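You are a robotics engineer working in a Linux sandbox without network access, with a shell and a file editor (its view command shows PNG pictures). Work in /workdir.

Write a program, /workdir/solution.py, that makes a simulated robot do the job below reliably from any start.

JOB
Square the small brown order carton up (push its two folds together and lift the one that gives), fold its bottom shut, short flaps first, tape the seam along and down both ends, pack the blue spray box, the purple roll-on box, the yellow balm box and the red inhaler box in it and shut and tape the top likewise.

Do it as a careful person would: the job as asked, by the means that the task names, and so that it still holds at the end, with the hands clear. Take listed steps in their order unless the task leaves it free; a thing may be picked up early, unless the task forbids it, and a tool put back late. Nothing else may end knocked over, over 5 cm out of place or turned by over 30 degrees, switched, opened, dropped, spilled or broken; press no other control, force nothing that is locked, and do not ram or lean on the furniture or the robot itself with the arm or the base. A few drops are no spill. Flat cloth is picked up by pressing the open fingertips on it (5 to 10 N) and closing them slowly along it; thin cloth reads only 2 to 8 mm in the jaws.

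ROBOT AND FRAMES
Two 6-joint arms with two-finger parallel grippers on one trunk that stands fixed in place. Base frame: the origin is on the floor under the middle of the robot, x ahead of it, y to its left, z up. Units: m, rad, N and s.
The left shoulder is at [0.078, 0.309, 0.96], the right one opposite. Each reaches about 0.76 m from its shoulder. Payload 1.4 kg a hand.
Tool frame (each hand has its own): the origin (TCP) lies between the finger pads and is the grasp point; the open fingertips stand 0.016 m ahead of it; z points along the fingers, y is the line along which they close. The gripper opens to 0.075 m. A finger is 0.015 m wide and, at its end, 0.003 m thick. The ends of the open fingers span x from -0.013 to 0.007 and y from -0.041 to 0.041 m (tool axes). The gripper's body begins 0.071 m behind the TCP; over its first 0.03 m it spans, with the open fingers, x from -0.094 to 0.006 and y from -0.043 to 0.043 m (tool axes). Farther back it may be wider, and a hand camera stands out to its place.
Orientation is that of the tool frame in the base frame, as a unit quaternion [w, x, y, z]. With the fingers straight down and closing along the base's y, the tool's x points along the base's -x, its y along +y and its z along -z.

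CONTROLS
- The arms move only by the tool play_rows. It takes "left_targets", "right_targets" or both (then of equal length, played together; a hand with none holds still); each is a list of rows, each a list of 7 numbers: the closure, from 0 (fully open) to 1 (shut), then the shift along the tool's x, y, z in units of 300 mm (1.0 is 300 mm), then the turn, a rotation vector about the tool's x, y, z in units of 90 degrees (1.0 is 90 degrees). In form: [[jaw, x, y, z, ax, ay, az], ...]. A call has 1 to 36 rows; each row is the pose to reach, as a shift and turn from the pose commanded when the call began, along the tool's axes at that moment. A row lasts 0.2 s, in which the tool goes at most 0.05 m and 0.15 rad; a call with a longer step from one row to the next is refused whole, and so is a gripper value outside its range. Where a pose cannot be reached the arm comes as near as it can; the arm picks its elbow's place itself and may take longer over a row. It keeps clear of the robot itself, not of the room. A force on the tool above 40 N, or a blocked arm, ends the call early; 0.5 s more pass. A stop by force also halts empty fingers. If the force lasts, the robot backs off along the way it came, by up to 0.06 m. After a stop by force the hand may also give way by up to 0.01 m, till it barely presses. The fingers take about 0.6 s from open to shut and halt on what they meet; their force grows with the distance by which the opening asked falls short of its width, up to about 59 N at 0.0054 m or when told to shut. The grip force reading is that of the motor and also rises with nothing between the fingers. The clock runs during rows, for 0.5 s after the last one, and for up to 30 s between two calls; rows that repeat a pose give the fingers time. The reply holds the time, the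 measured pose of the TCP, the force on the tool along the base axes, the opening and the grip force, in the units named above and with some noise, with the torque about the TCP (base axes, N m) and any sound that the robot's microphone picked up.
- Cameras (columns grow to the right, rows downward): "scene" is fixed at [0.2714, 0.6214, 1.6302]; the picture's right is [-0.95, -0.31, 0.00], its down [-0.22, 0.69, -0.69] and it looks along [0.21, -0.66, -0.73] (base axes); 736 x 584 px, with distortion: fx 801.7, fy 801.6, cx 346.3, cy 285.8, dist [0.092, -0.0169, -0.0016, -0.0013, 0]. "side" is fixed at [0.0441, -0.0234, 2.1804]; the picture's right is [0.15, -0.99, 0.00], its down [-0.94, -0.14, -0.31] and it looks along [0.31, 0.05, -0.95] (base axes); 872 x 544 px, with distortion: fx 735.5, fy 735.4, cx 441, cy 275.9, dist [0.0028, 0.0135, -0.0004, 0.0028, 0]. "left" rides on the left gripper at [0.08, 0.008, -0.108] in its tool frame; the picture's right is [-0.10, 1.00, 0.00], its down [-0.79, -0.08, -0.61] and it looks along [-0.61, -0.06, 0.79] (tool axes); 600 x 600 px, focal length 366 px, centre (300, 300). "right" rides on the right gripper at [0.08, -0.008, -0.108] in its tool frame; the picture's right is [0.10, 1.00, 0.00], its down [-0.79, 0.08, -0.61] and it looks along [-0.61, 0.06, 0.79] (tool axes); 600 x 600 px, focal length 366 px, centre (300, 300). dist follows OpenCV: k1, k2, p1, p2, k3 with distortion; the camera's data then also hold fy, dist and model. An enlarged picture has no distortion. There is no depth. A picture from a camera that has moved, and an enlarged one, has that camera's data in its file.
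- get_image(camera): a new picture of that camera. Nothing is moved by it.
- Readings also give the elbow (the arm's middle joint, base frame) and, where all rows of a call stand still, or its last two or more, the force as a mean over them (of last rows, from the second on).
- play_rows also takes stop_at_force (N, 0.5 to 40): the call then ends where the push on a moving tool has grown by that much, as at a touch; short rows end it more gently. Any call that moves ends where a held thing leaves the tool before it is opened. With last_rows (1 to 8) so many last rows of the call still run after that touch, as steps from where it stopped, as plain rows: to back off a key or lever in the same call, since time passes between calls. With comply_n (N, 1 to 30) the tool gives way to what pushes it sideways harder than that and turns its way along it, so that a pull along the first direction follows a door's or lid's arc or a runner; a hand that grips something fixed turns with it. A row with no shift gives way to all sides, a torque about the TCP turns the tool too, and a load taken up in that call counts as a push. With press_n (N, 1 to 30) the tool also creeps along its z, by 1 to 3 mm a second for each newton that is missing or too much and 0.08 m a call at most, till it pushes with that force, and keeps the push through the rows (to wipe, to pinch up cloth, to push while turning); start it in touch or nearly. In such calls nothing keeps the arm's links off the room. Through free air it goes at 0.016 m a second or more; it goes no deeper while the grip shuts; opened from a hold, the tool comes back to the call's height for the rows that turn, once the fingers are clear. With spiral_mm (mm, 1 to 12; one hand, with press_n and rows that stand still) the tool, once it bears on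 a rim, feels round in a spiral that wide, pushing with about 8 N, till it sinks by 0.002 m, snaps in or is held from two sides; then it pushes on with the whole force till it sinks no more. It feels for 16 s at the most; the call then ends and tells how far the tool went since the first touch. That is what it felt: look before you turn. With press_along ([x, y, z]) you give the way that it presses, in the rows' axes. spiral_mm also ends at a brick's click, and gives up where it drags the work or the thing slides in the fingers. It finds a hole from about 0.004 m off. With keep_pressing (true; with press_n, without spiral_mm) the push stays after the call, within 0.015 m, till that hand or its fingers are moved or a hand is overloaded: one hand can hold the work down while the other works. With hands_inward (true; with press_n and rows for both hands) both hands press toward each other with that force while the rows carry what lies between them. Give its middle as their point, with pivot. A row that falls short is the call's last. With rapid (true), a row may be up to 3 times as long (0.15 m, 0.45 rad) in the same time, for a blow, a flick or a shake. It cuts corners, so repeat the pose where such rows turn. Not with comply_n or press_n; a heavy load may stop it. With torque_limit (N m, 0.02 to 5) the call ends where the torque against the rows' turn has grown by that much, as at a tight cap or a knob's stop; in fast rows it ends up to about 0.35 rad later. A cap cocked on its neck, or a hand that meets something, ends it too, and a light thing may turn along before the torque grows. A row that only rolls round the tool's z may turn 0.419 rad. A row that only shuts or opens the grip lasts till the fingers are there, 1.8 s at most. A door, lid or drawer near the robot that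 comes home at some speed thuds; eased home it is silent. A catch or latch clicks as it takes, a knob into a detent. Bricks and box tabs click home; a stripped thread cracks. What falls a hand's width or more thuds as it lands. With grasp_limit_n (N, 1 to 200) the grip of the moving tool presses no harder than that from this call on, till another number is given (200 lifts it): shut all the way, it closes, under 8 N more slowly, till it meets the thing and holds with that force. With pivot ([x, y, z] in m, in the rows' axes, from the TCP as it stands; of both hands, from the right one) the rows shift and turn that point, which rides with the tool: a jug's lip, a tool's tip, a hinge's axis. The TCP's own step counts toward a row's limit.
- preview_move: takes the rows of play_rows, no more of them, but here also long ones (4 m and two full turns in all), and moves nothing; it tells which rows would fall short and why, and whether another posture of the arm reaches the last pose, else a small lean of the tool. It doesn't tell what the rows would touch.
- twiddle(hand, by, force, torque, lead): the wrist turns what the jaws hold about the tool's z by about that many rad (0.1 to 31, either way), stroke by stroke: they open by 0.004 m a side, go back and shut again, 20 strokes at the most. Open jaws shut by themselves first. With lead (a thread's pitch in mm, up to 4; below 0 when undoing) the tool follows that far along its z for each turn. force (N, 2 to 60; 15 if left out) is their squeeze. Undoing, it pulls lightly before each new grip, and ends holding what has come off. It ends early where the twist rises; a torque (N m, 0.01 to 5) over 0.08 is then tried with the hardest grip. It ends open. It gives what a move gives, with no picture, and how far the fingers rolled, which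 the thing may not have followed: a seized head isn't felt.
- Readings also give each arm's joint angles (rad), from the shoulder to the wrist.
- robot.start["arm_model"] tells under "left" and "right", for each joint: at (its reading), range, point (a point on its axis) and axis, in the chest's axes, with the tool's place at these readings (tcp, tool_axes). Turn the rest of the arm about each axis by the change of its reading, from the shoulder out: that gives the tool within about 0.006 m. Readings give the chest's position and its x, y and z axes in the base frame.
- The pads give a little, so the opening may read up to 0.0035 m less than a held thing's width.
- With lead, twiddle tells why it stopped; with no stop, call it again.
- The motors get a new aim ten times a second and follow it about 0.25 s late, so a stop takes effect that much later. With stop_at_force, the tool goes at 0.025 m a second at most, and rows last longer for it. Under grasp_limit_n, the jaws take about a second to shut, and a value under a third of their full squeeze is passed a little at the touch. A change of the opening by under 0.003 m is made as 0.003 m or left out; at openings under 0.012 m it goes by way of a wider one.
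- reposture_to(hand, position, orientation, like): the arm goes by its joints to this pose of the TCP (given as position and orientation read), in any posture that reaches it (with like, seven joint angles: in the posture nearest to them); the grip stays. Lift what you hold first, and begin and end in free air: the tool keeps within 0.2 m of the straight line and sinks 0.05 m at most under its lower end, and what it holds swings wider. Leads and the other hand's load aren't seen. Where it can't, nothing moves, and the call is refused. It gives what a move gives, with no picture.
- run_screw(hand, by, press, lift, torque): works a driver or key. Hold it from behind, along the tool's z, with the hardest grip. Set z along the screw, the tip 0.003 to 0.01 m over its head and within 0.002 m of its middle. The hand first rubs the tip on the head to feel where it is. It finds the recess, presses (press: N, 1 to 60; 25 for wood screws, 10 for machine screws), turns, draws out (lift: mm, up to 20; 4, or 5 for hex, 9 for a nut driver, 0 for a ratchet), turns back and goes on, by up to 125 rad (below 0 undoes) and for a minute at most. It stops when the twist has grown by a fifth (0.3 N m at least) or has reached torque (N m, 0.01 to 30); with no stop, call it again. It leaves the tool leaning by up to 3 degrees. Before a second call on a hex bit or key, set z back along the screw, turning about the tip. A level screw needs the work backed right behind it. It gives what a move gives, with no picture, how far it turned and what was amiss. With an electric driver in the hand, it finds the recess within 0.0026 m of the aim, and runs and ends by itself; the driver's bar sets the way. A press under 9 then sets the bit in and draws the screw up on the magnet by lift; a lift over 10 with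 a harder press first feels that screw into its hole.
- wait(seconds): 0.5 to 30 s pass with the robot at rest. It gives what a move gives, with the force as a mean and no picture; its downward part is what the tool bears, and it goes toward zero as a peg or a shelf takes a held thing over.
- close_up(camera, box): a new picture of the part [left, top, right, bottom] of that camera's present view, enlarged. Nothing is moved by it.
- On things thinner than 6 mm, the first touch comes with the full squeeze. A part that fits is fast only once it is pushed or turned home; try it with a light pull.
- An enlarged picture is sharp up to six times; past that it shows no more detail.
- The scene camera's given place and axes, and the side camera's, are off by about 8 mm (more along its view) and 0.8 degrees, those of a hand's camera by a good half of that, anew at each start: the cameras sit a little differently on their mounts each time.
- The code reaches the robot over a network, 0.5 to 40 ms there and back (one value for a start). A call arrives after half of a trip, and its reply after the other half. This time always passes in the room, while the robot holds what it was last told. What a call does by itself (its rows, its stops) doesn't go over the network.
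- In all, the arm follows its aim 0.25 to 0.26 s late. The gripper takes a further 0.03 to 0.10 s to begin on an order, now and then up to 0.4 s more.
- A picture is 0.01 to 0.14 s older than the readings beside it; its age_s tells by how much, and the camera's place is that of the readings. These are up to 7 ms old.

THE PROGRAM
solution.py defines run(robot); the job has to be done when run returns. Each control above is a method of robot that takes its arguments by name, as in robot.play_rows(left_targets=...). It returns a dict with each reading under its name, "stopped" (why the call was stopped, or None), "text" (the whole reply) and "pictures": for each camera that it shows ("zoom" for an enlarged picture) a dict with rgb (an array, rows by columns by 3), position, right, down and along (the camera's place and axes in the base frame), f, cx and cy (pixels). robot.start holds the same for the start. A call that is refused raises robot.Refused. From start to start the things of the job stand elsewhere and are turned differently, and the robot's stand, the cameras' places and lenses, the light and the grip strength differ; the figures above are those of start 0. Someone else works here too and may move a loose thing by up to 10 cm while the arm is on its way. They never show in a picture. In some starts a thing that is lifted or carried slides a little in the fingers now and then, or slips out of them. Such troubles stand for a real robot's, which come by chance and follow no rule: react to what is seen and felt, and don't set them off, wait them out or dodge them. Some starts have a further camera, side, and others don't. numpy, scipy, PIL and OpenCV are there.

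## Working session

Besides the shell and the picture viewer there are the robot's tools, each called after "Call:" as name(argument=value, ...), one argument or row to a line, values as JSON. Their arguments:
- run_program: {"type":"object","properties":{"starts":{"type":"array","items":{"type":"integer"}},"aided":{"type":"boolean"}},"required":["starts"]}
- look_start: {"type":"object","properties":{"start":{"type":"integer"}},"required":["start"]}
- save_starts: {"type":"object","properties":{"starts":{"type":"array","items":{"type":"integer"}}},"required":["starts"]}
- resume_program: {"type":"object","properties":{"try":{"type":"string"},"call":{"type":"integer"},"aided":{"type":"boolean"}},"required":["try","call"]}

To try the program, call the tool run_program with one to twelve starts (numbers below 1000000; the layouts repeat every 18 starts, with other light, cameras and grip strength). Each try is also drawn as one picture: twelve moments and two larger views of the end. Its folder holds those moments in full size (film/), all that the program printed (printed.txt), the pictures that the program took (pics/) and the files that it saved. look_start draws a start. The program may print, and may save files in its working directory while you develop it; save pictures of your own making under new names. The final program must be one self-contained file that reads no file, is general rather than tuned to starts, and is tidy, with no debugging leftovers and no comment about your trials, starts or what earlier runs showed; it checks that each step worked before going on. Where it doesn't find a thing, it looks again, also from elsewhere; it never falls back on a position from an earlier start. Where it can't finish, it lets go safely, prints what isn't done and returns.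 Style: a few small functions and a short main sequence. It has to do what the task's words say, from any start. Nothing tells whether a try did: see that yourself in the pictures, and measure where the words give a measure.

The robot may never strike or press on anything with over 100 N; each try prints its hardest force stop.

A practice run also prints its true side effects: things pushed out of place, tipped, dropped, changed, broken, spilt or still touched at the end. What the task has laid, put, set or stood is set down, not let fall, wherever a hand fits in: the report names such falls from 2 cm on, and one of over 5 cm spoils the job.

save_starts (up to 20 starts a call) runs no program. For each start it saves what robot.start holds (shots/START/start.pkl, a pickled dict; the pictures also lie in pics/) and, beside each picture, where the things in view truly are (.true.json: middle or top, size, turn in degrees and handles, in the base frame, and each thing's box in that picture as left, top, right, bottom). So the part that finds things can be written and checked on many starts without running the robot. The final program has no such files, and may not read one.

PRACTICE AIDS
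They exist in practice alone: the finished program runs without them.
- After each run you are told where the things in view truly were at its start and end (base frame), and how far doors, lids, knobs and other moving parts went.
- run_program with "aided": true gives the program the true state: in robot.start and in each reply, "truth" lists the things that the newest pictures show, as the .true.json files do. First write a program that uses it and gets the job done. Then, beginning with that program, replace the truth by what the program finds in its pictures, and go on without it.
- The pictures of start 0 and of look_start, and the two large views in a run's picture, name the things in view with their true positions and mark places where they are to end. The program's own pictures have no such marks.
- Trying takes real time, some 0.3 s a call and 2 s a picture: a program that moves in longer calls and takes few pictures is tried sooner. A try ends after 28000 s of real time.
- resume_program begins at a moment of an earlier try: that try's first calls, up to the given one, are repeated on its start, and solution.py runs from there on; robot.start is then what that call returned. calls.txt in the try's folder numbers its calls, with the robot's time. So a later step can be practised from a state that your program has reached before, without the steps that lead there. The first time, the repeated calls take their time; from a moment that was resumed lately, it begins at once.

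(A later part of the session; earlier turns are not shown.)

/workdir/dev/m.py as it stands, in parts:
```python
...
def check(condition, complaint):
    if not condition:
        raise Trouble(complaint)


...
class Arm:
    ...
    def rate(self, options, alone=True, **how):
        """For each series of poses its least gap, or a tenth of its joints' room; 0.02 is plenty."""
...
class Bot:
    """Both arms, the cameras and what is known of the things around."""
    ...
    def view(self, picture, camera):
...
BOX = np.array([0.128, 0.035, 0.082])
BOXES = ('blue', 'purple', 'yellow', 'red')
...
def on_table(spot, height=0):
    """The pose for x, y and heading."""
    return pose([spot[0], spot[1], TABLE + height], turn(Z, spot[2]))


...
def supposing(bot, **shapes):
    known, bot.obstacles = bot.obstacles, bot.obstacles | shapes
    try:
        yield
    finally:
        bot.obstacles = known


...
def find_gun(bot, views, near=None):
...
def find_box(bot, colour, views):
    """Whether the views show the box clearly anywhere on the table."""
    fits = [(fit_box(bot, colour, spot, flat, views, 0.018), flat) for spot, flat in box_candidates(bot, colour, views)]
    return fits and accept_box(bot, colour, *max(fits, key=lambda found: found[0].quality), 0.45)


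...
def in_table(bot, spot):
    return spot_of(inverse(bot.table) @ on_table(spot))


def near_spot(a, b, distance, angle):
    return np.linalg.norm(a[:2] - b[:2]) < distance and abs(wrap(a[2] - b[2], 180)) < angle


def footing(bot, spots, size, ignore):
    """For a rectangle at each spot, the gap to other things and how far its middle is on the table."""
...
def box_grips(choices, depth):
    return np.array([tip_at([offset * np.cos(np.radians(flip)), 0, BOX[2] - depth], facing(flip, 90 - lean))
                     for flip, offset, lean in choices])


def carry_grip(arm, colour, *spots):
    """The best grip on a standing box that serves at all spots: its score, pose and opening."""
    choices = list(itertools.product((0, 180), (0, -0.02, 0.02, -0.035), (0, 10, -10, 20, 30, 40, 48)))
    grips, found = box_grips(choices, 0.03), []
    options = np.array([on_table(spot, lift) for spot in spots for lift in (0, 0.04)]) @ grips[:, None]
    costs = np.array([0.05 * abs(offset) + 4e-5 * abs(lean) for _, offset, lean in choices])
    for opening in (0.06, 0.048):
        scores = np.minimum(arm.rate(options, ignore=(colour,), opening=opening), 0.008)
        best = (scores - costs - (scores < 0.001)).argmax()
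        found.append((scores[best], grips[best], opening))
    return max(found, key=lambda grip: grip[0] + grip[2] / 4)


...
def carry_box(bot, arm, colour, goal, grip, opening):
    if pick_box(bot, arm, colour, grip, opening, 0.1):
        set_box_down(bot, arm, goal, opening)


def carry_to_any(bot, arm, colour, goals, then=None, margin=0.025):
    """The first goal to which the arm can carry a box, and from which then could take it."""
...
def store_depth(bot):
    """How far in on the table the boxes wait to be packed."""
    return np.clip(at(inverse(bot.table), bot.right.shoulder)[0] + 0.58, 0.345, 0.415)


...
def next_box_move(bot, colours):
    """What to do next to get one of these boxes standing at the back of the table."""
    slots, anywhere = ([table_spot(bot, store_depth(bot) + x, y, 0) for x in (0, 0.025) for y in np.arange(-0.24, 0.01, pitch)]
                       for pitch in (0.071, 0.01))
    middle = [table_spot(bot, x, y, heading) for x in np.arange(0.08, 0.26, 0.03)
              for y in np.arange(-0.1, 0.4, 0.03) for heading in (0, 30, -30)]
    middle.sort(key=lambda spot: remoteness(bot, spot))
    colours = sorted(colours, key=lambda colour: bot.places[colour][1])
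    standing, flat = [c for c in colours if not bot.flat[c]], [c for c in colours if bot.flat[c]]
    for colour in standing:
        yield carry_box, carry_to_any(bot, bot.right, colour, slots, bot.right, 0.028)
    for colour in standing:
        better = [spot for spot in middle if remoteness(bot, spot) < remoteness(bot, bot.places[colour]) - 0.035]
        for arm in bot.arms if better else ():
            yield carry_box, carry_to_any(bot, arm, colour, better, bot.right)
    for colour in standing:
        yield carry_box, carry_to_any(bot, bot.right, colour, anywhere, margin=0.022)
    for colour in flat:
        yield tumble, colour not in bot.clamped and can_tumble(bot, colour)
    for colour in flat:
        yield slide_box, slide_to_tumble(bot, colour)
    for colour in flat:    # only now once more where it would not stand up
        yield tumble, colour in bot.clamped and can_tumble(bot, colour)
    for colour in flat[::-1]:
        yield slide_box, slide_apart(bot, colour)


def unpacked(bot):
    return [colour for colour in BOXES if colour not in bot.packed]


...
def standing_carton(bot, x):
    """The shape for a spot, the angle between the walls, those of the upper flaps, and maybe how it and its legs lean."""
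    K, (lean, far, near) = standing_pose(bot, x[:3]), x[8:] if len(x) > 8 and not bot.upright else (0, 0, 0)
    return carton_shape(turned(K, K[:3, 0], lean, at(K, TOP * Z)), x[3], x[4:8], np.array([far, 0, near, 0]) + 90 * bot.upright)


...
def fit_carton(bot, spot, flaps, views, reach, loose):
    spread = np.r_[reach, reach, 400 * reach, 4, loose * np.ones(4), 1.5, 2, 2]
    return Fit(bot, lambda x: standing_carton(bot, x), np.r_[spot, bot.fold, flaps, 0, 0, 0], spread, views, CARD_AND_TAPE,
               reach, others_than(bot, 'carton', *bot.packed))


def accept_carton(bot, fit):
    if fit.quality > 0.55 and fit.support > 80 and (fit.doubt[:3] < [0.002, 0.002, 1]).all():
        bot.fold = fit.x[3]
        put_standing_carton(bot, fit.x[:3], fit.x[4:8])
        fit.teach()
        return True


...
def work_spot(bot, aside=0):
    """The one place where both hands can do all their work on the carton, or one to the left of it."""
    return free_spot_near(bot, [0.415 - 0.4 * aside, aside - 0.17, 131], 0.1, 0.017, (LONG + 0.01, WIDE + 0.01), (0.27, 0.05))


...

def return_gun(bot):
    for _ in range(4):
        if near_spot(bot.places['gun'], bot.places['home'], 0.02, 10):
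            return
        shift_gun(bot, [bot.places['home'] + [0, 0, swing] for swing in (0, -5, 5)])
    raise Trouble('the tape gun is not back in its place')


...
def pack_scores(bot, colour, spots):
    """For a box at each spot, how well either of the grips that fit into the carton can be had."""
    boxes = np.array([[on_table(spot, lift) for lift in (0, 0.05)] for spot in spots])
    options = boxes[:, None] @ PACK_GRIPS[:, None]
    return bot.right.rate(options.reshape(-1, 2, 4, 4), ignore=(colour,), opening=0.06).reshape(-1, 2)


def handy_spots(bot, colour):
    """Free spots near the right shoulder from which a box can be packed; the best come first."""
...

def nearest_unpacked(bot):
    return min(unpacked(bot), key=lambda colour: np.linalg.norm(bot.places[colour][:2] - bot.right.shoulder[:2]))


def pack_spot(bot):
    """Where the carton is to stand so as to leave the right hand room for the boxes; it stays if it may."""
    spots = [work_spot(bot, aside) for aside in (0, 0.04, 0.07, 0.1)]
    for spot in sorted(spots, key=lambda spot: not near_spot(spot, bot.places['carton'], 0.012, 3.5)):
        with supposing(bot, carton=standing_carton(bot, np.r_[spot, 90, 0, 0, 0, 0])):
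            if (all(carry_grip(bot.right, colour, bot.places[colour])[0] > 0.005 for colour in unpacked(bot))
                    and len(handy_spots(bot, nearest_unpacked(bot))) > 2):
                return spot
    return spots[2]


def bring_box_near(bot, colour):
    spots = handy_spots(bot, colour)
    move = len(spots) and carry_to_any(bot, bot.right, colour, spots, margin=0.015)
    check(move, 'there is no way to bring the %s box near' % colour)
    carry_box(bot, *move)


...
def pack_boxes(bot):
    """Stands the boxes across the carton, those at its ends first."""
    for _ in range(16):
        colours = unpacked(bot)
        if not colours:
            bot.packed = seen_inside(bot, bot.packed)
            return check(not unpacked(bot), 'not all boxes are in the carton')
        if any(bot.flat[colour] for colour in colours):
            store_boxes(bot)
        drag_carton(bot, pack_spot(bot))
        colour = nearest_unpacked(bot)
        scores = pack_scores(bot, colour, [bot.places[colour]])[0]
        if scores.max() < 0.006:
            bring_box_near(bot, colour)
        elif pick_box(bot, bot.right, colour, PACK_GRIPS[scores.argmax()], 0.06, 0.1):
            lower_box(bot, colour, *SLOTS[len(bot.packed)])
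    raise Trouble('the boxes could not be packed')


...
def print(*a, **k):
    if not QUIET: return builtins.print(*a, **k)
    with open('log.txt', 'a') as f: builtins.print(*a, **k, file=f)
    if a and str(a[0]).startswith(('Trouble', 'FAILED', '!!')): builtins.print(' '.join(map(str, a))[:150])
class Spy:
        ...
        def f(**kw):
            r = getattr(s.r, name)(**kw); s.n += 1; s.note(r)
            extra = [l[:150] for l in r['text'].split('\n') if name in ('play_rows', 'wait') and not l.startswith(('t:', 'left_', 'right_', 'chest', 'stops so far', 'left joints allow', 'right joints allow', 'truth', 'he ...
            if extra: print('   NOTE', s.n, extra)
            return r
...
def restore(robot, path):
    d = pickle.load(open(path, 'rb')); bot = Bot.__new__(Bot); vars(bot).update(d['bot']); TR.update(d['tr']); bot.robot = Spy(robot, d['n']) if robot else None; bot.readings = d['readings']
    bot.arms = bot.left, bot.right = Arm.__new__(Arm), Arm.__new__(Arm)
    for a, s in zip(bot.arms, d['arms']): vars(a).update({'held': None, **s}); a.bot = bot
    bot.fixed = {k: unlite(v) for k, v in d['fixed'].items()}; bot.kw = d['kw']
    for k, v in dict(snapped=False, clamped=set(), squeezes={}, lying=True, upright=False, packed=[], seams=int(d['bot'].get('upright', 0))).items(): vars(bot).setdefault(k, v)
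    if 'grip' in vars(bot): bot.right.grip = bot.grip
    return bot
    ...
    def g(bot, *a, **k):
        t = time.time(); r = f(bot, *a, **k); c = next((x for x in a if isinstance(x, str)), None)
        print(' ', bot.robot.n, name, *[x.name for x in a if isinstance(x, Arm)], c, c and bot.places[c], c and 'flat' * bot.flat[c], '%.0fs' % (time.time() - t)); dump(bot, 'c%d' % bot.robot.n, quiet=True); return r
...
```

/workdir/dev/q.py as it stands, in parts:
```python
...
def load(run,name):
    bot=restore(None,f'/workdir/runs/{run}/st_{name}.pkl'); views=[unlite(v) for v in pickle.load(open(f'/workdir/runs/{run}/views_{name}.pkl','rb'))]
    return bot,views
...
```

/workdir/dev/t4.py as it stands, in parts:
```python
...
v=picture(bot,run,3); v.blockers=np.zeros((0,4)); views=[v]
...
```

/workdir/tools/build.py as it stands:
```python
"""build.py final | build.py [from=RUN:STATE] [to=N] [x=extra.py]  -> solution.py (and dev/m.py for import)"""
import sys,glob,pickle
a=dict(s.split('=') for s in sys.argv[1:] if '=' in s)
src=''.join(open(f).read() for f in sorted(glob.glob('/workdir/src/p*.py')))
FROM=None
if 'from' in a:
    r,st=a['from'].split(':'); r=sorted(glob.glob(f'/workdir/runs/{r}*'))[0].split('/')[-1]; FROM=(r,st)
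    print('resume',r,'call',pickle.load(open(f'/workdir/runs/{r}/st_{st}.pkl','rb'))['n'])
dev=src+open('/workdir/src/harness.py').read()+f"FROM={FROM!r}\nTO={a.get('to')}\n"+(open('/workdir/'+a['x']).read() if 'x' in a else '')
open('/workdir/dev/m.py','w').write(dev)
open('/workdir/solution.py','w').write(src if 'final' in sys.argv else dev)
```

```bash
cd /workdir; cat runs/164_start3006/log.txt | grep -v "miss" | cut -c1-200 | tail -40; sed -n 1,400p src/p4_things.py | grep -n "^def " ; grep -n "def look_fixed" -A32 src/p*.py; grep -n "^class View" -A45 src/p3*.py
```

```text
  523 pushed at 6.5 caught True believed fold 2
  581 pushed at 8.0 caught True believed fold 25
== 5 square the carton: call 616 t=968 real 268 cpu 13
  638 carton [  0.473  -0.166 130.561] fold 86 [-1.  1.  0. -1.] False  None  q 0.92 [152, 140, 250]
== 6 stand it up: call 638 t=1002 real 19 cpu 2
  644 carton [  0.472  -0.165 130.454] fold 86 [-1.  1.  1. -1.] False  None  q 0.94 [113, 117, 111, 84]
  657 carton [  0.479  -0.171 130.878] fold 92 [-1.  1.  0. -1.] False  None  q 0.88 [111, 98, 102, 67]
  663 carton [  0.479  -0.171 130.897] fold 92 [-1.  0.  0. -0.] False  None  q 0.86 [52, 82, 177, 135]
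  683 carton [  0.48   -0.173 130.126] fold 90 [-1. 95.  0. 95.] False  None  q 0.95 [109, 96, 119]
  704 carton [  0.48   -0.172 130.317] fold 89 [90. 95. -0. 94.] False  None  q 0.93 [81, 126, 108]
== state c724 call 724 t=1137
  766 carton [  0.481  -0.172 130.272] fold 90 [90. 95. 90. 94.] False  None  q 0.94 [104, 66, 141]
  770 gauge [ 2. -0. -1.] [ 0.2 -1.   0. ] 
  811 carton [  0.48   -0.173 130.298] fold 90 [90. 95. 90. 94.] False  None  q 0.73 [37, 0, 76, 137]
   NOTE 827 ['the left forearm leant on something, up to 4 N']
== state c828 call 828 t=1305
   NOTE 829 ['heard: snap']
  845 tape 4 [31 32 32 32 32 32 33 11 11 29 28]
== 7 shut and tape its bottom: call 845 t=1332 real 236 cpu 12
  849 carton [  0.48   -0.173 130.349] fold 90 [89. 90. 90. 90.] False  None  q 0.88 [158, 172, 105, 137]
  856 carton [  0.48   -0.173 130.396] fold 90 [87. 90. 90. 89.] False  None  q 0.85 [128, 107, 124, 146]
  897 carton [  0.48   -0.103 131.122] fold 90 [-1.  1.  1. -0.] False  None  q 0.91 [94, 78, 157]
== 8 turn it over: call 897 t=1409 real 49 cpu 7
  922 carry_box right purple [ 0.497 -0.301 -0.623]  19s
  939 carton [  0.48   -0.103 130.929] fold 90 [-1.  0.  1.  0.] False  None  q 0.76 [112, 105, 59]
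 942 grip purple [4 0 2] [0 -1 -0] [(0.81, 90), (0.82, 90), (0.81, 90)]
== state c959 call 959 t=1495
  982 carry_box right red [  0.495  -0.302 180.128]  15s
  999 carton [  0.48   -0.103 131.089] fold 90 [-1.  0.  1. -0.] False  None  q 0.79 [119, 129, 69]
 1002 grip red [-3 0 0] [0 1 0] [(0.89, 97), (0.89, 98), (0.89, 98)]
== state c1022 call 1022 t=1572
  1046 carry_box right yellow [ 0.498 -0.302 -0.128]  21s
  1063 carton [  0.48   -0.103 131.008] fold 90 [-1. -0.  1.  0.] False  None  q 0.82 [122, 117, 57]
 1066 grip yellow [0 0 1] [0 0 0] [(0.82, 92), (0.83, 93), (0.83, 93)]
== state c1086 call 1086 t=1651
  1111 carry_box right blue [ 0.496 -0.301 -0.139]  19s
  1128 carton [  0.48   -0.103 131.03 ] fold 90 [-1. -0.  1. -0.] False  None  q 0.79 [136, 119, 88]
 1131 grip blue [1 0 1] [1 -1 0] [(0.87, 96), (0.87, 96), (0.87, 96)]
== state c1149 call 1149 t=1729
== 9 pack the boxes: call 1151 t=1731 real 227 cpu 27
18:def on_table(spot, height=0):
23:def spot_of(T):
27:def carton_shape(T, fold=90, upper=(0, 0, 0, 0), lower=(0, 0, 0, 0)):
43:def lying_pose(spot, fold):
48:def lying_carton(spot, fold=2, shut=False):
52:def box_size(flat):
56:def box_shape(spot, flat):
60:def leaflet_shape(spot):
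67:def block_on_table(spot, size):
71:def gun_shape(T):
77:def gun_bulk(T):
84:def rest_pose(arm):
88:def rest(*arms):
93:def viewpoints(arm, target, distances=(0.25, 0.4), slopes=(35, 85), headings=(0, 360), margin=0.04):
106:def many_viewpoints(arm, target, count):
116:def look_at(arm, target, unlike=None, **limits):
128:def varied(postures, start, count):
139:def balance_colours(bot, view, spot):
148:def fingertip_pixels(arm, views):
163:def fingertip_equations(bot, arm, views):
172:def find_flat_carton(bot, views):
186:def search_flat_carton(bot):
197:def put_flat_carton(bot, spot):
201:def sight(bot, view, shape, reach):
209:def settle_calibration(bot, spot, views, equations):
221:def calibrate(bot):
245:def rectangle_round(cells):
256:def cells_in(grid, spot, size):
260:def find_table(bot, views):
278:def others_than(bot, *names):
283:def supposing(bot, **shapes):
291:def gun_candidates(views, near):
304:def find_gun(bot, views, near=None):
313:def search_gun(bot, views, near=None):
323:def box_candidates(bot, colour, views):
337:def fit_box(bot, colour, spot, flat, views, reach):
342:def accept_box(bot, colour, fit, flat, least):
350:def find_box(bot, colour, views):
356:def put_box(bot, colour, spot, flat):
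360:def look_round(bot, target, slopes):
370:def search_box(bot, colour, views):
380:def track_box(bot, colour, *arms):
388:def survey(bot):
src/p2_arm.py:435:    def look_fixed(self, target=None, radius=0.2):
src/p2_arm.py-436-        """Views of the fixed cameras, enlarged around target if there is one."""
src/p2_arm.py-437-        views = []
src/p2_arm.py-438-        for name, whole in self.fixed.items():
src/p2_arm.py-439-            if target is None:
src/p2_arm.py-440-                picture = self.robot.get_image(camera=name)['pictures'][name]
src/p2_arm.py-441-            else:
src/p2_arm.py-442-                size = np.array(whole.rgb.shape[1::-1])
src/p2_arm.py-443-                reach = radius * whole.focus[0] / np.linalg.norm(whole.place[:3, 3] - target)
src/p2_arm.py-444-                half = size / 2 * np.clip(2 * reach / size[1], 1 / 6, 0.99)
src/p2_arm.py-445-                middle = np.clip(whole.project(target), half, size - half)
src/p2_arm.py-446-                box = np.r_[middle - half, middle + half].astype(int).tolist()
src/p2_arm.py-447-                picture = self.robot.close_up(camera=name, box=box)['pictures']['zoom']
src/p2_arm.py-448-            views.append(self.view(picture, name))
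src/p2_arm.py-449-        return views
src/p2_arm.py-450-
src/p2_arm.py-451-
14:class View:
15-    """A picture, the true place of its camera and the balls of the arms that hide things in it."""
16-
17-    def __init__(self, picture, camera=None, tint=1):
18-        axes = np.column_stack([picture['right'], picture['down'], picture['along']])
19-        self.place = self.stated = pose(picture['position'], Rotation.from_matrix(axes).as_matrix())
20-        self.focus = np.array([picture['f'], picture.get('fy', picture['f'])])
21-        self.centre = np.array([picture['cx'], picture['cy']]) - 0.5
22-        self.distortion = picture.get('dist', np.zeros(5))
23-        self.rgb = cv2.GaussianBlur((picture['rgb'] / tint).astype(np.float32), (0, 0), 0.7)
24-        self.camera, self.masks = camera, {}
25-
26-    def project(self, points, place=None):
27-        """Pixels of points; those that the camera cannot see land far outside the picture."""
28-        local = at(inverse(self.place if place is None else place), points)
29-        x, y = np.moveaxis(local[..., :2] / np.maximum(local[..., 2:], 1e-3), -1, 0)
30-        r = x * x + y * y
31-        k1, k2, p1, p2, k3 = self.distortion
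32-        gain = np.where(r < 1.5, 1 + r * (k1 + r * (k2 + r * k3)), 10)
33-        return np.stack([x * gain + 2 * p1 * x * y + p2 * (r + 2 * x * x),
34-                         y * gain + 2 * p2 * x * y + p1 * (r + 2 * y * y)], -1) * self.focus + self.centre
35-
36-    def shows(self, points, border=5):
37-        pixels, (rows, columns) = self.project(points), self.rgb.shape[:2]
38-        last_row = 0.72 * rows if self.camera in CAMERAS[:2] else rows
39-        inside = ((pixels > border) & (pixels < np.array([columns, last_row]) - border)).all(-1)
40-        local = at(inverse(self.place), points)
41-        distance = np.linalg.norm(local, axis=-1, keepdims=True)
42-        centres, radii = self.blockers[:, :3], self.blockers[:, 3]
43-        along = local / distance @ centres.T
44-        hidden = ((centres ** 2).sum(1) - along ** 2 < radii ** 2) & (along > 0.05) & (along < distance)
45-        return inside & (local[..., 2] > 0.03) & ~hidden.any(-1)
46-
47-    def mask(self, *colours):
48-        """How much each pixel has one of the colours, from 0 to 1."""
49-        if colours not in self.masks:
50-            hue, saturation, value = cv2.split(cv2.cvtColor(self.rgb / 255, cv2.COLOR_RGB2HSV))
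51-            self.masks[colours] = np.max([
52-                ramp(np.abs(wrap(hue - middle)), width + 2, width - 2) * ramp(value, dim - 0.03, dim + 0.03)
53-                * ramp(saturation, low - 0.03, low + 0.03) * ramp(saturation, high + 0.03, high - 0.03)
54-                * (value < 0.3 if name == 'dark' else 1)
55-                for name in colours for middle, width, low, high, dim in [COLOURS[name]]], 0).astype(np.float32)
56-        return self.masks[colours]
57-
58-    def sample(self, image, pixels):
59-        grid = pixels.reshape(len(pixels), -1, 2).astype(np.float32)
```

```bash
cd /workdir; sed -n 60,190p src/p7_close.py; grep -n "^def track_box" -A30 src/p4_things.py; grep -n "^def search_gun" -A22 src/p4_things.py; grep -n "^def put_box" -A8 src/p4_things.py
```

```text
        fit, accept = max(fits, key=lambda found: found[0].support * found[0].quality)
        if accept(bot, fit):
            return
    raise Trouble('the carton is not clearly seen')


def track_carton(bot, *arms, loose=10):
    """Looks at the standing carton; loose tells how far its folded flaps may be from where they should."""
    views, folded = [bot.look(arm) for arm in arms] + bot.look_fixed(at(standing_pose(bot), 0.03 * Z), 0.25), bot.flaps > 10
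    fit = fit_carton(bot, bot.places['carton'], bot.flaps * folded, views, 0.015, np.where(folded, loose, 2.5))
    check(accept_carton(bot, fit), 'the carton is not as it should be')


def approach(bot, stations):
    """Brings hands to poses in the carton's frame, with given openings, and looks at it from there."""
    for _ in range(3):
        start = bot.places['carton']
        for arm, (T, opening) in sorted(stations.items(), key=lambda station: -station[0].side):
            arm.travel(standing_pose(bot) @ T, opening)
        track_carton(bot, *stations)
        if near_spot(bot.places['carton'], start, 0.012, 5):
            return standing_pose(bot)
    raise Trouble('the carton keeps moving')


def flap_frame(bot, k, angle):
    """At the middle of an upper flap's hinge: x along it, y toward its free edge, z outward."""
    return carton_shape(np.eye(4), bot.fold, [angle] * 4)[0][3 * k + 1] @ pose(-FLAP / 2 * Y)


def pinch(bot, k, x, r, pitch, angle=0):
    """A hand's hold on a long flap that is folded by angle."""
    unfolded = flap_frame(bot, k, 0)
    return flap_frame(bot, k, angle) @ inverse(unfolded) @ pose(unfolded[:3, 3] * [0, 1, 1] + [x, 0, r], facing(180, pitch))


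def holds_card(arm):
    return 0.001 < arm.reading('opening') < 0.008


def work_spot(bot, aside=0):
    """The one place where both hands can do all their work on the carton, or one to the left of it."""
    return free_spot_near(bot, [0.415 - 0.4 * aside, aside - 0.17, 131], 0.1, 0.017, (LONG + 0.01, WIDE + 0.01), (0.27, 0.05))


def flap_hold(bot, K, carried, tilts):
    """The best way to pinch the far flap of the carton at K and to take it through the poses carried.

    The tool may begin tilted about the hinge's direction; the carton then follows that tilt first.
    """
    choices = list(itertools.product((0.01, 0.04, -0.02), (52, 65, 40, 30), tilts))
    options = []
    for x, pitch, tilt in choices:
        hold = pinch(bot, FAR, x, FLAP - min(0.071 * way(pitch)[1] - 0.018, 0.038), pitch, bot.flaps[FAR])
        inside = turned(K @ hold, K[:3, 0], tilt, at(K @ hold, 0 * Z))
        tilted = turned(K, K[:3, 0], tilt, at(K, [0, WIDE / 2 + CARD, -stand_height(bot)]))
        options.append([backed(inside, 0.075), inside] + [T @ hold for T in [tilted] + carried] + [backed(carried[-1] @ hold, 0.075)])
    costs = [0.05 * abs(x - 0.01) + 5e-5 * abs(pitch - 52) + 2e-4 * tilt for x, pitch, tilt in choices]
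    return bot.left.choose(options, costs, ignore=('carton',), opening=0.04)


def carry_by_flap(bot, path):
    left, (outside, inside, tilted, *carried, away) = bot.left, path
    left.travel(outside, 0.04)
    left.settle()
    left.move(inside, step=0.01)
    left.move(tilted, step=0.012, opening=0)
    left.set_jaws(0, grasp_limit_n=40)
    check(holds_card(left), 'the flap was not gripped')
    left.move(*carried[:-1], step=0.012, angle=4)
    left.settle(rounds=2)
    left.move(carried[-1], step=0.003)
    held = holds_card(left)
    left.set_jaws(0.04)
    left.move(away, step=0.012)
    check(held, 'the carton slipped out of the fingers')


def stand_up(bot):
    """Stands the lying carton on its far end: at first on its top flaps, later on its taped bottom."""
    if not bot.lying:
        return
    goal = pack_spot(bot) if bot.upright else work_spot(bot)

    def plan():
        start = bot.places['carton'] + [0, 0, 180]
        spots = np.linspace(start, np.r_[goal[:2], start[2] + wrap(goal[2] - start[2])], 3)
        rolled = [on_table(spot, stand_height(bot) * way(roll)[1] + (WIDE / 2 + CARD) * way(roll)[0] + lift) @ pose(0, turn(X, roll - 90))
                  for spot, roll, lift in zip(spots[[0, 0, 1, 2, 2, 2]], (0, 40, 70, 90, 90, 90), (0, 0.035, 0.03, 0.03, 0.012, 0))]
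        return flap_hold(bot, rolled[0], rolled[1:], (4, 8, 12, 18, 26))

    start = bot.places['carton']
    hover(bot.left, plan()[0], 0.04, 0.03)
    track_lying_carton(bot, bot.left)
    check(near_spot(bot.places['carton'], start, 0.012, 5), 'the carton has moved')
    carry_by_flap(bot, plan())
    put_standing_carton(bot, goal)
    track_carton(bot, bot.left)


def drag_carton(bot, goal):
    """Brings the standing carton to a spot by its far flap."""
    def plan():
        spots = stroke(bot.places['carton'], goal)[0]
        return flap_hold(bot, standing_pose(bot), [standing_pose(bot, spots[1])] * 2, (0,))

    for tolerance in ((0.012, 3.5), (0.017, 4.5), (0.02, 6)):
        if near_spot(bot.places['carton'], goal, *tolerance):
            return
        rest(bot.right)
        approach(bot, {bot.left: (inverse(standing_pose(bot)) @ plan()[0], 0.04)})
        carry_by_flap(bot, plan())
        put_standing_carton(bot, goal)
        track_carton(bot, bot.left)
    check(near_spot(bot.places['carton'], goal, 0.02, 6), 'the carton does not follow the hand')


def shove_carton(bot, goal):
    """Both hands slide the carton by its ends, if need be and if they can; folded flaps are no handle."""
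    shape = carton_shape(np.eye(4), bot.fold, bot.flaps, [90 * bot.upright] * 4)
    frames = [standing_pose(bot, spot) for spot in np.linspace(*stroke(bot.places['carton'], goal)[0], 3)]
    clamp = Clamp(bot, 'carton', shape, (LONG / 2 + CARD, 0.056, 0.027), frames, (0, 0, 0), 0.025, OPEN)
    if clamp.score > 0 and not near_spot(bot.places['carton'], goal, 0.022, 5):
        clamp.hover()
        clamp.play(3.9, 0)
        put_standing_carton(bot, goal)
        track_carton(bot, *bot.arms, loose=4)


def true_up(bot):
    """Shears the standing carton by its long flaps till it is square, or the short flaps would jam."""
380:def track_box(bot, colour, *arms):
381-    """Looks at a box where it should be, and farther afield if it is not there."""
382-    spot, flat = bot.places[colour], bot.flat[colour]
383-    views = [bot.look(arm) for arm in arms] + bot.look_fixed(on_table(spot, 0.03)[:3, 3])
384-    if not accept_box(bot, colour, fit_box(bot, colour, spot, flat, views, 0.012), flat, 0.55):
385-        search_box(bot, colour, views)
386-
387-
388-def survey(bot):
389-    """Finds the table, the leaflet, the tape gun and the boxes."""
390-    carton, views = on_table(bot.places['carton']), bot.look_fixed()
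391-    for arm in bot.arms:
392-        target = np.r_[0.9 * bot.places['carton'][0], carton[1, 3] - 0.33 * arm.side, TABLE]
393-        for q in varied(viewpoints(arm, target, (0.33, 0.45), (45, 85)), arm.aim, 3 - arm.side):
394-            arm.travel(arm.tool(q))
395-            views.append(bot.look(arm))
396-        rest(arm)
397-    find_table(bot, views)
398-    search_gun(bot, views)
399-    for colour in [colour for colour in BOXES if not find_box(bot, colour, views)]:
400-        search_box(bot, colour, views)
401-    del bot.obstacles['unknown']
402-
403-
313:def search_gun(bot, views, near=None):
314-    """Finds the tape gun in the views, or else in new ones."""
315-    for slopes in ((45, 85), (30, 60)):
316-        with contextlib.suppress(Trouble):
317-            return find_gun(bot, views, near)
318-        target = at(bot.table, [0.2, 0.15 - TABLE_TOP[1] / 2, 0]) if near is None else on_table(near)[:3, 3]
319-        views = [look_at(bot.right, target, distances=(0.3, 0.5), slopes=slopes)] + bot.look_fixed()
320-    find_gun(bot, views)
321-
322-
323-def box_candidates(bot, colour, views):
324-    """Rough spots where the views show a box of this colour on the table, standing or flat."""
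325-    grid = Map()
326-    allowed = cells_in(grid, spot_of(bot.table @ pose((TABLE_TOP[0] / 2 - 0.02) * X)), TABLE_TOP + [0.04, 0.08])
327-    allowed &= gap_to_shape(np.insert(grid.points + (TABLE + GUN_LEVEL) * Z, 3, 0, -1)[:, :, None], bot.obstacles['gun']) > 0.01
328-    for flat in (False, True):
329-        size = box_size(flat)
330-        heights = size[2] * np.array([0.2, 0.5, 0.9])
331-        values = (grid.colour(views, (colour,), heights) - grid.colour(views, ('green',), heights)) * allowed
332-        score, spot = grid.search(values, size)
333-        if score > 0.15:
334-            yield spot, flat
335-
356:def put_box(bot, colour, spot, flat):
357-    bot.places[colour], bot.flat[colour], bot.obstacles[colour] = spot, flat, box_shape(spot, flat)
358-
359-
360-def look_round(bot, target, slopes):
361-    """Two close views of target by the nearer arm, which keeps above all boxes, and the fixed views."""
362-    arm = min(bot.arms, key=lambda a: np.linalg.norm(a.shoulder - target))
363-    with supposing(bot, unknown=bot.obstacles.get('unknown', blocks((bot.table, (2, 2, 0.18))))):
364-        views = [look_at(arm, target, distances=(0.25, 0.45), slopes=slopes)]
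```

```bash
cd /workdir/dev; cat > u1.py <<'E'
import m, json, glob
from m import *
from PIL import Image
def state():
    bot=restore(None,'/workdir/runs/164_start3006/st_8.pkl')
    def pic(f):
        d=json.load(open(f[:-4]+'.json')); d['rgb']=np.array(Image.open(f).convert('RGB')); return d
    P='/workdir/runs/163_start3006/pics/'
    views=[bot.view(pic(P+'970_scene.png'),'scene'),bot.view(pic(P+'971_side.png'),'side')]
    for c in BOXES: bot.obstacles.pop(c,None)
    find_gun(bot,views)
    for c in BOXES: find_box(bot,c,views)
    fit=fit_carton(bot,bot.places['carton'],[0]*4,views,0.015,2); accept_carton(bot,fit)
    return bot
Bot.view=m._view
if __name__=='__main__':
    bot=state()
    print({k:v.round(3) for k,v in bot.places.items()}); print({c:in_table(bot,bot.places[c]) for c in BOXES}, store_depth(bot))
    for c in BOXES: print(c,np.linalg.norm(bot.places[c][:2]-bot.right.shoulder[:2]),footing(bot,[bot.places[c]],BOX,(c,)),carry_grip(bot.right,c,bot.places[c])[0],pack_scores(bot,c,[bot.places[c]]),len(handy_spots(bot,c)))
    print(pack_spot(bot))
    for a in (0,0.04,0.07,0.1):
        s=work_spot(bot,a)
        with supposing(bot, carton=standing_carton(bot, np.r_[s, 90, 0, 0, 0, 0])):
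            print(a,s,[(c,round(carry_grip(bot.right,c,bot.places[c])[0],4),len(handy_spots(bot,c))) for c in BOXES])
E
ls ../runs/163_start3006/pics | grep -E "^9[67].*png"; python3 u1.py
```

```text
965_left.png
968_right.png
970_scene.png
971_side.png
972_zoom.png
973_zoom.png
974_zoom.png
975_zoom.png
976_zoom.png
977_zoom.png
978_zoom.png
979_zoom.png
```

```bash
cd /workdir/dev; sed -i 's/^from PIL import Image/from PIL import Image\nm.QUIET=False/' u1.py; rm -f log.txt; python3 u1.py
```

```text
{'carton': array([  0.482,  -0.103, 130.893]), 'leaflet': array([ 0.791,  0.063, -0.036]), 'gun': array([ 0.478, -0.457, 43.245]), 'blue': array([ 0.718, -0.452, -0.728]), 'purple': array([ 0.72 , -0.239,  0.308]), 'yellow': array([ 0.721, -0.382, -0.473]), 'red': array([ 0.717, -0.324,  0.25 ]), 'home': array([ 0.595, -0.574, 10.473])}
{'blue': array([ 0.343, -0.237, -0.728]), 'purple': array([ 0.345, -0.024,  0.308]), 'yellow': array([ 0.346, -0.167, -0.473]), 'red': array([ 0.342, -0.109,  0.25 ])} 0.345
blue 0.6755238881531371 (array([0.035]), array([0.177])) 0.006391775921341311 [[-0.158 -0.141]] 15
purple 0.6625451672403815 (array([0.05]), array([0.175])) 0.008 [[-0.145 -0.127]] 15
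yellow 0.665916107917794 (array([0.021]), array([0.174])) -0.0004165033737455444 [[-0.148 -0.131]] 15
red 0.6570873852286552 (array([0.022]), array([0.178])) -0.0008722847190107937 [[-0.14  -0.122]] 15
[  0.477  -0.1   131.   ]
0 [  0.48  -0.17 131.  ] [('blue', np.float64(0.0064), 0), ('purple', np.float64(0.001), 0), ('yellow', np.float64(-0.0004), 0), ('red', np.float64(-0.0009), 0)]
0.04 [  0.479  -0.13  131.   ] [('blue', np.float64(0.0064), 2), ('purple', np.float64(0.008), 2), ('yellow', np.float64(-0.0004), 2), ('red', np.float64(-0.0009), 2)]
0.07 [  0.477  -0.1   131.   ] [('blue', np.float64(0.0064), 16), ('purple', np.float64(0.008), 16), ('yellow', np.float64(-0.0004), 16), ('red', np.float64(-0.0009), 16)]
0.1 [  0.48  -0.07 131.  ] [('blue', np.float64(0.0064), 37), ('purple', np.float64(0.008), 37), ('yellow', np.float64(-0.0004), 37), ('red', np.float64(-0.0009), 37)]
```

```bash
cd /workdir; cp -r src /tmp/src_1230; python3 - <<'E'
import sys; sys.path.insert(0,'tools'); from ed import *
sub(p5,'''    for opening in (0.06, 0.048):
        scores = np.minimum(arm.rate(options, ignore=(colour,), opening=opening), 0.008)
        best = (scores - costs - (scores < 0.001)).argmax()
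        found.append((scores[best], grips[best], opening))
''','''    for opening in (0.06, 0.048, 0.041):
        scores = np.minimum(arm.rate(options, ignore=(colour,), opening=opening), 0.008)
        best = (scores - costs - (scores < 0.001)).argmax()
        found.append((scores[best], grips[best], opening))
        if len(found) > 1 and scores[best] > 0.001:    # the narrowest is only for a tight gap
            break
''')
sub(p5,'''    for colour in standing:
        yield carry_box, carry_to_any(bot, bot.right, colour, anywhere, margin=0.022)
''','''    for margin, colour in itertools.product((0.033, 0.027, 0.022), standing):
        yield carry_box, carry_to_any(bot, bot.right, colour, anywhere, margin=margin)
''')
sub(pp,'''def nearest_unpacked(bot):
    return min(unpacked(bot), key=lambda colour: np.linalg.norm(bot.places[colour][:2] - bot.right.shoulder[:2]))
''','''def next_to_pack(bot):
    """A box that can be packed from where it stands, or else the nearest of those that are easiest to grip."""
    def rank(colour):
        spot = bot.places[colour]
        return (pack_scores(bot, colour, [spot]).max() < 0.006, -min(carry_grip(bot.right, colour, spot)[0], 0.005),
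                np.linalg.norm(spot[:2] - bot.right.shoulder[:2]))

    return min(unpacked(bot), key=rank)
''')
sub(pp,'len(handy_spots(bot, nearest_unpacked(bot))) > 2','len(handy_spots(bot, next_to_pack(bot))) > 2')
sub(pp,'colour = nearest_unpacked(bot)','colour = next_to_pack(bot)')
sub(pp,'''    spots = handy_spots(bot, colour)
    move = len(spots) and carry_to_any(bot, bot.right, colour, spots, margin=0.015)
    check(move, 'there is no way to bring the %s box near' % colour)
    carry_box(bot, *move)
''','''    """Carries a box to where it can be packed from, or else clears the tape gun away."""
    spots = handy_spots(bot, colour)
    move = len(spots) and carry_to_any(bot, bot.right, colour, spots, margin=0.015)
    if move:
        return carry_box(bot, *move)
    check(not gun_at_home(bot), 'there is no way to bring the %s box near' % colour)
    return_gun(bot)
''')
sub(p8,'''def return_gun(bot):
    for _ in range(4):
        if near_spot(bot.places['gun'], bot.places['home'], 0.02, 10):
''','''def gun_at_home(bot):
    return near_spot(bot.places['gun'], bot.places['home'], 0.02, 10)


def return_gun(bot):
    for _ in range(4):
        if gun_at_home(bot):
''')
E
python3 tools/build.py; cd dev; cat > u2.py <<'E'
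from u1 import *
import time
bot=state()
while unpacked(bot):
    t=time.time(); s=pack_spot(bot); c=next_to_pack(bot); g=carry_grip(bot.right,c,bot.places[c]); mv=carry_to_any(bot,bot.right,c,handy_spots(bot,c),margin=0.015)
    print(s,c,g[0],g[2],mv and mv[2],mv and mv[4],time.time()-t); bot.packed.append(c); del bot.obstacles[c]
E
python3 u2.py; nproc; cat ../tools/dryall* ; cat lay.py | head -30; uptime
```

```text
[  0.477  -0.1   131.   ] purple 0.008 0.06 [ 0.495 -0.3    0.   ] 0.06 2.6707041263580322
[  0.477  -0.1   131.   ] blue 0.006391775921341311 0.06 [ 0.495 -0.3    0.   ] 0.06 2.1846396923065186
[  0.477  -0.1   131.   ] yellow -0.0004165033737455444 0.06 None None 1.7364041805267334
[  0.477  -0.1   131.   ] red 0.008 0.06 [ 0.495 -0.3    0.   ] 0.06 1.5695815086364746
2
#!/bin/bash
# dry-run layouts (default all), short report
cd /workdir; L=${@:-0 1 2 3 4 5 6 7 8 9 10 11 12 13 14 15 16 17}
for n in $L; do echo $n; done | xargs -P 2 -I{} sh -c 'OMP_NUM_THREADS=1 OPENBLAS_NUM_THREADS=1 timeout 550 python3 tools/dry.py {} > /tmp/dry{}.txt 2>&1'
for n in $L; do echo "$n: $(cat /tmp/dry$n.txt | grep -v '^== state' | tr -d "'\n" | cut -c1-${W:-260})"; done
from fit import *; import json,glob,pickle
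OFF={0:(0,-.05),1:(0,-.1),2:(-.1,-.05),7:(-.1,-.05),3:(-.1,0),5:(-.1,0),4:(0,0),6:(0,0),10:(0,0),15:(0,0),9:(-.1,-.15),11:(-.05,-.1),12:(-.05,-.1),13:(0,-.15),14:(-.05,-.05),16:(-.05,-.05),17:(-.05,-.05)}
def truth(n):
    t=truth0(n)
    if 'carton' not in t:
        v=np.array(t['back wall']['centre'])-t['back bottom flap']['centre']; u=unit(np.cross(v*[1,1,0],Z)); t['carton']=dict(centre=np.array(t['back wall']['centre'])-0.15*u,yaw=np.degrees(np.arctan2(u[1],u[0])))
    return t
def truth0(n):
    return {t['name'].replace('small brown order ','').replace('carton ',''):t for f in glob.glob(f'/workdir/shots/{n}/pics/*.true.json') for t in (lambda d:d if isinstance(d,list) else d['things'])(json.load(open(f)))}
def rect(c,yaw,a,b): return np.array(c)[:2]+np.array([[a,b],[-a,b],[-a,-b],[a,-b]])/2@rot(Z,rad(yaw))[:2,:2].T
if __name__=='__main__':
  ims=[]
  for n in range(18):
    t=truth(n); im=np.full((330,480,3),255,np.uint8); px=lambda P:np.round(np.c_[(0.5-np.asarray(P)[:,1])*370,(0.9-np.asarray(P)[:,0])*370]).astype(np.int32)
    if n in OFF: o=np.array(OFF[n]); cv2.fillPoly(im,[px(np.array([[.325,-.62],[.84,-.62],[.84,.345],[.325,.345]])+o)],(200,230,200)); cv2.fillPoly(im,[px(np.array([[.642,-.09],[.835,-.09],[.835,.33],[.642,.33]])+o)],(180,180,180)); cv2.fillPoly(im,[px(rect(np.array([.549,-.521])+o,10,.307,.125))],(0,100,255))
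    else: print({k:(v['centre'],v['yaw']) for k,v in t.items() if k in('leaflet','red tape gun','brown gift tray')})
    for g in np.arange(-0.7,0.9,0.1): cv2.polylines(im,[px([[g,-1],[g,1]]),px([[-1,g],[1,g]])],0,(150,150,150) if abs(g)<0.01 or abs(g-.4)<.01 else (225,225,225))
    k=t['carton']; c=np.array(k['centre'])+0.075*rot(Z,rad(k['yaw']))@X; cv2.fillPoly(im,[px(rect(c,k['yaw'],.35,.256))],(110,160,200))
    for name,col in (('blue spray box',(255,80,0)),('purple roll-on box',(160,0,130)),('yellow balm box',(0,210,230)),('red inhaler box',(0,0,230))):
        if name in t: b=t[name]; cv2.fillPoly(im,[px(rect(b['centre'],b['yaw'],.128,.082 if b['centre'][2]<.77 else .035))],col)
    cv2.fillPoly(im,[px(rect([0.05,0],0,.24,.8))],(90,90,90))
    for y in (.3,-.3): cv2.circle(im,tuple(px([[.06,y]])[0]),int(.5*370),(255,150,150))
    cv2.putText(im,str(n),(5,25),0,0.9,(0,0,0),2); ims.append(im)
  cv2.imwrite('/workdir/v/a.png',np.vstack([np.hstack((ims+[im*0]*2)[i:i+4]) for i in range(0,20,4)]))
 12:43:31 up 21:14,  0 users,  load average: 0.52, 0.30, 0.31
```

```bash
cd /workdir; python3 - <<'E'
import sys; sys.path.insert(0,'tools'); from ed import *
sub(p5,'key=lambda grip: grip[0] + grip[2] / 4)','key=lambda grip: (grip[0] > 0.001, grip[0] + grip[2] / 4))')
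E
python3 tools/build.py; cd dev; python3 u2.py; cat > u3.py <<'E'
from u1 import *
bot=state(); arm=bot.right
choices = list(itertools.product((0, 180), (0, -0.02, 0.02, -0.035), (0, 10, -10, 20, 30, 40, 48)))
for c in BOXES:
    grips=box_grips(choices,0.03); options = np.array([on_table(bot.places[c], lift) for lift in (0, 0.04)]) @ grips[:, None]
    print(c,[(o,round(s.max(),4),choices[s.argmax()]) for o in (0.06,0.048,0.044,0.041) for s in [arm.rate(options,ignore=(c,),opening=o)]])
E
python3 u3.py; grep -n "def rate" -A28 ../src/p2_arm.py; grep -n "def balls" -A16 ../src/p2_arm.py; grep -n "FINGER" ../src/p2_arm.py
```

```text
[  0.477  -0.1   131.   ] purple 0.008 0.06 [ 0.495 -0.3    0.   ] 0.06 2.751662015914917
[  0.477  -0.1   131.   ] blue 0.006391775921341311 0.06 [ 0.495 -0.3    0.   ] 0.06 2.7864491939544678
[  0.477  -0.1   131.   ] red 0.0032727504481134 0.041 [ 0.495 -0.3    0.   ] 0.041 2.1889750957489014
[  0.477  -0.1   131.   ] yellow 0.008 0.06 [ 0.495 -0.3    0.   ] 0.06 1.6118862628936768
blue [(0.06, np.float64(0.0064), (0, -0.02, 40)), (0.048, np.float64(0.012), (0, -0.035, 40)), (0.044, np.float64(0.0139), (0, -0.035, 40)), (0.041, np.float64(0.0154), (0, -0.035, 40))]
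purple [(0.06, np.float64(0.02), (0, -0.02, 40)), (0.048, np.float64(0.02), (0, 0, 48)), (0.044, np.float64(0.02), (0, 0, 48)), (0.041, np.float64(0.02), (0, 0, 48))]
yellow [(0.06, np.float64(-0.0004), (0, 0, 40)), (0.048, np.float64(0.0002), (0, -0.02, 40)), (0.044, np.float64(0.0018), (0, -0.02, 40)), (0.041, np.float64(0.0031), (0, -0.02, 40))]
red [(0.06, np.float64(-0.0009), (0, -0.035, 30)), (0.048, np.float64(0.0003), (0, 0, 40)), (0.044, np.float64(0.002), (0, 0, 40)), (0.041, np.float64(0.0033), (0, 0, 40))]
189:    def rate(self, options, alone=True, **how):
190-        """For each series of poses its least gap, or a tenth of its joints' room; 0.02 is plenty."""
191-        q, room = self.solve(options)
192-        scores = np.minimum(room.min(1) / 10, 0.02)
193-        good = np.flatnonzero(scores > 0)
194-        for part in np.array_split(good, len(good) // 100 + 1) if len(good) else ():
195-            scores[part] = np.minimum(scores[part], self.clearance(q[part], alone=alone, **how).min(1))
196-        return scores
197-
198-    def choose(self, options, costs=0, **how):
199-        """The series of poses that has enough room and costs least."""
200-        options = np.array(options)
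201-        scores = self.rate(options, **how)
202-        best = (np.minimum(scores, 0.012) - costs - (scores < 0)).argmax()
203-        check(scores[best] >= 0, 'the %s arm has no room for its work' % self.name)
204-        return options[best]
205-
206-    def raised(self, T, height, about=np.zeros(3)):
207-        """T lifted, and leaned outward about a point of the tool as far as the wrist needs it."""
208-        T = shifted(T, height * Z)
209-        axis = np.cross(T[:3, 3] - self.shoulder, Z)
210-        options = np.array([turned(T, axis, angle, at(T, about)) for angle in range(0, 45, 2)])
211-        return options[np.minimum(self.solve(options)[1], 0.06).argmax()]
212-
213-    def order(self, q):
214-        """The pose to command for the joints q, with friction and loads allowed for."""
215-        self.lead = np.clip(self.lead + 4 * (q - self.aim), -FRICTION, FRICTION)
216-        self.aim, R, J = q, self.tool(q)[:3, :3], self.jacobian(q)
217-        wrench = sum(np.r_[force, np.cross(R @ point, force)] for force, point in (self.weight, self.push))
171:    def balls(self, q, opening=None):
172-        hand = np.r_[hand_balls(self.opening if opening is None else opening), self.cargo]
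173-        parts = [np.concatenate([local[:, :3] @ F[..., :3, :3].swapaxes(-1, -2) + F[..., None, :3, 3],
174-                                 np.broadcast_to(local[:, 3:], F.shape[:-2] + (len(local), 1))], -1)
175-                 for local, F in zip(LINK_BALLS + (hand,), self.foot @ np.array(self.links(q)))]
176-        return np.concatenate(parts, -2)
177-
178-    def clearance(self, q, ignore=(), opening=None, alone=False, touch=None):
179-        """The gap to the nearest thing not named in ignore; the fingers' ends may meet the shape touch."""
180-        balls = self.balls(q, opening)
181-        shapes = [shape for name, shape in self.bot.obstacles.items() if name not in ignore]
182-        gap = gap_to_shape(balls, joined(shapes + [TRUNK]))
183-        upper_arm = np.stack([balls[..., 0, :] + k * (balls[..., 1, :] - balls[..., 0, :]) for k in range(-2, 3)], -2)
184-        gap = np.minimum(gap, gap_to_balls(balls[..., 16:, :], upper_arm) - 0.025)
185-        if touch is not None:
186-            gap = np.minimum(gap, gap_to_shape(balls[..., balls.reshape(-1, *balls.shape[-2:])[0, :, 3] > 0.009, :], touch))
187-        return gap if alone else np.minimum(gap, gap_between_arms(balls, self.other.balls(self.other.joints)))
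```

```bash
cd /workdir; python3 - <<'E'
import sys; sys.path.insert(0,'tools'); from ed import *
sub(p5,'(0.06, 0.048, 0.041)','(0.06, 0.048, 0.043)')
E
sed -n 1,60p src/p9*.py | head -5; grep -n "def accept_box" -A7 src/p4*.py; grep -n "def find_gun" -A8 src/p4*.py; sed -n 1,58p src/p7_close.py; grep -n "def track_lying_carton" -A14 src/p6*.py; grep -n "def free_spot_near" -A16 src/p6*.py;  grep -n "def square_carton" -A32 src/p6*.py
```

```text
# ---------------------------------------------------------------------------- trouble

def withdraw(arm):
342:def accept_box(bot, colour, fit, flat, least):
343-    if fit.quality > least and fit.support > 40 and (fit.doubt < [0.003, 0.003, 2]).all():
344-        put_box(bot, colour, fit.x, flat)
345-        if fit.quality > 0.6:
346-            fit.teach()
347-        return True
348-
349-
304:def find_gun(bot, views, near=None):
305-    fits = [Fit(bot, lambda s: gun_shape(on_table(s, GUN_LEVEL)), spot, [0.02, 0.02, 10], views, ('orange', 'red'), 0.015)
306-            for spot in gun_candidates(views, near)]
307-    fits = [fit for fit in fits if fit.support > 30 and fit.quality > 0.6 and (fit.doubt < [0.003, 0.003, 2]).all()]
308-    check(fits, 'the tape gun is not clearly seen')
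309-    spot = max(fits, key=lambda fit: fit.support * fit.quality).x
310-    bot.places['gun'], bot.obstacles['gun'] = spot, gun_bulk(on_table(spot, GUN_LEVEL))
311-
312-

# ---------------------------------------------------------------------------- the standing carton
# Its frame has x along the seam, toward the left hand, and y toward the right shoulder.

FAR, LEFT_END, NEAR, RIGHT_END = range(4)
TOP = (LONG_WALL + CARD) / 2
LEGS = LONG_WALL / 2 + FLAP
CREASE = 0.2    # the torque that bends a flap


def stand_height(bot):
    return TOP if bot.upright else LEGS


def standing_pose(bot, spot=None):
    return on_table(bot.places['carton'] if spot is None else spot, stand_height(bot))


def standing_carton(bot, x):
    """The shape for a spot, the angle between the walls, those of the upper flaps, and maybe how it and its legs lean."""
    K, (lean, far, near) = standing_pose(bot, x[:3]), x[8:] if len(x) > 8 and not bot.upright else (0, 0, 0)
    return carton_shape(turned(K, K[:3, 0], lean, at(K, TOP * Z)), x[3], x[4:8], np.array([far, 0, near, 0]) + 90 * bot.upright)


def put_standing_carton(bot, spot=None, flaps=None):
    bot.places['carton'], bot.lying = bot.places['carton'] if spot is None else spot, False
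    bot.flaps = bot.flaps if flaps is None else np.array(flaps, float)
    bot.obstacles['carton'] = standing_carton(bot, np.r_[bot.places['carton'], bot.fold, bot.flaps])


def fit_carton(bot, spot, flaps, views, reach, loose):
    spread = np.r_[reach, reach, 400 * reach, 4, loose * np.ones(4), 1.5, 2, 2]
    return Fit(bot, lambda x: standing_carton(bot, x), np.r_[spot, bot.fold, flaps, 0, 0, 0], spread, views, CARD_AND_TAPE,
               reach, others_than(bot, 'carton', *bot.packed))


def accept_carton(bot, fit):
    if fit.quality > 0.55 and fit.support > 80 and (fit.doubt[:3] < [0.002, 0.002, 1]).all():
        bot.fold = fit.x[3]
        put_standing_carton(bot, fit.x[:3], fit.x[4:8])
        fit.teach()
        return True


def standing_fits(bot, views):
    """Fits of the standing carton, begun with the ways in which folded flaps spring back."""
    spot, size = bot.places['carton'], (LONG, WIDE, stand_height(bot) + TOP + 0.03)
    found = locate(views, CARD_AND_TAPE, size, Map(spot[:2], (0.25, 0.25)), np.arange(38, 218, 6))[1]
    for start in [found] + [spot] * (not bot.lying):
        for flaps in ((0, 0, 0, 0), (0, 45, 0, 45), (45, 87, 0, 87), (55, 87, 55, 87), (90, 90, 90, 90)):
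            yield fit_carton(bot, start, flaps, views, 0.03, 15)


def find_carton(bot):
    """Looks for the carton afresh: it may have been moved, have sprung open or lie on its side."""
    for slopes in ((35, 60), (50, 85), (25, 50)):
        views = carton_views(bot, slopes)
        fits = [(fit, accept_lying_carton) for fit in lying_fits(bot, views)] if not bot.packed else []
65:def track_lying_carton(bot, *arms):
66-    """Finds where the carton lies on its front wall, and how far it is open."""
67-    views = [bot.look(arm) for arm in arms] + bot.look_fixed(at(front_wall(bot), 0.05 * Z), 0.28)
68-    if not accept_lying_carton(bot, fit_lying_carton(bot, bot.places['carton'], bot.fold, views, 0.03)):
69-        fits = lying_fits(bot, views + carton_views(bot, (35, 80)))
70-        check(accept_lying_carton(bot, max(fits, key=lambda fit: fit.support)), 'the lying carton is not clearly seen')
71-
72-
73-def right_fold(fold):
74-    """Where the right fold is in the front wall's frame."""
75-    return LONG / 2 * X + CARD * Z + WIDE * way(fold)[[0, 2, 1]]
76-
77-
78-def fold_tool(arm, front, points, leans, spins, offset=TIP, opening=0, touch=()):
79-    """Poses that bring the fingertips to points, leaning away from the carton."""
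3:def free_spot_near(bot, ideal, inside, gap, *sizes):
4-    """The spot nearest to ideal that is so far on the table, with rectangles round it off other things."""
5-    shifts = np.array(sorted(itertools.product(np.arange(-0.15, 0.151, 0.005), repeat=2), key=np.linalg.norm))
6-    spots = ideal + np.c_[shifts, np.zeros(len(shifts))]
7-    gaps, insides = np.min([footing(bot, spots, size, ('carton',)) for size in sizes], 0)
8-    return spots[np.minimum(np.minimum(gaps - gap, insides - inside), 0).argmax()]
9-
10-
11-def bring_carton_back(bot):
12-    slide_carton(bot, free_spot_near(bot, [0.385, -0.21, -105], 0.115, 0.012, FLAT_CARTON), 0.012, 5)
13-
14-
15-def front_wall(bot):
16-    """The frame on the table under the middle of the wall that the carton lies on."""
17-    return on_table(bot.places['carton']) @ pose(-WIDE / 2 * way(bot.fold)[0] * X)
18-
19-
170:def square_carton(bot):
171-    """A fold that does not give was pushed too low down."""
172-    height, times = 0.0055, [20, 40, 80, 120, 120]
173-    for _ in range(9):
174-        if bot.fold >= 87 or not times:
175-            break
176-        if bot.fold < 10:
177-            bring_carton_back(bot)
178-            height += 0.0015 if push_folds(bot, height) else -0.002
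179-        else:
180-            overfold(bot, times.pop(0))
181-        bot.wait(2)
182-        track_lying_carton(bot, *bot.arms)
183-    check(82 < bot.fold < 98, 'the carton does not stay square')
184-
```

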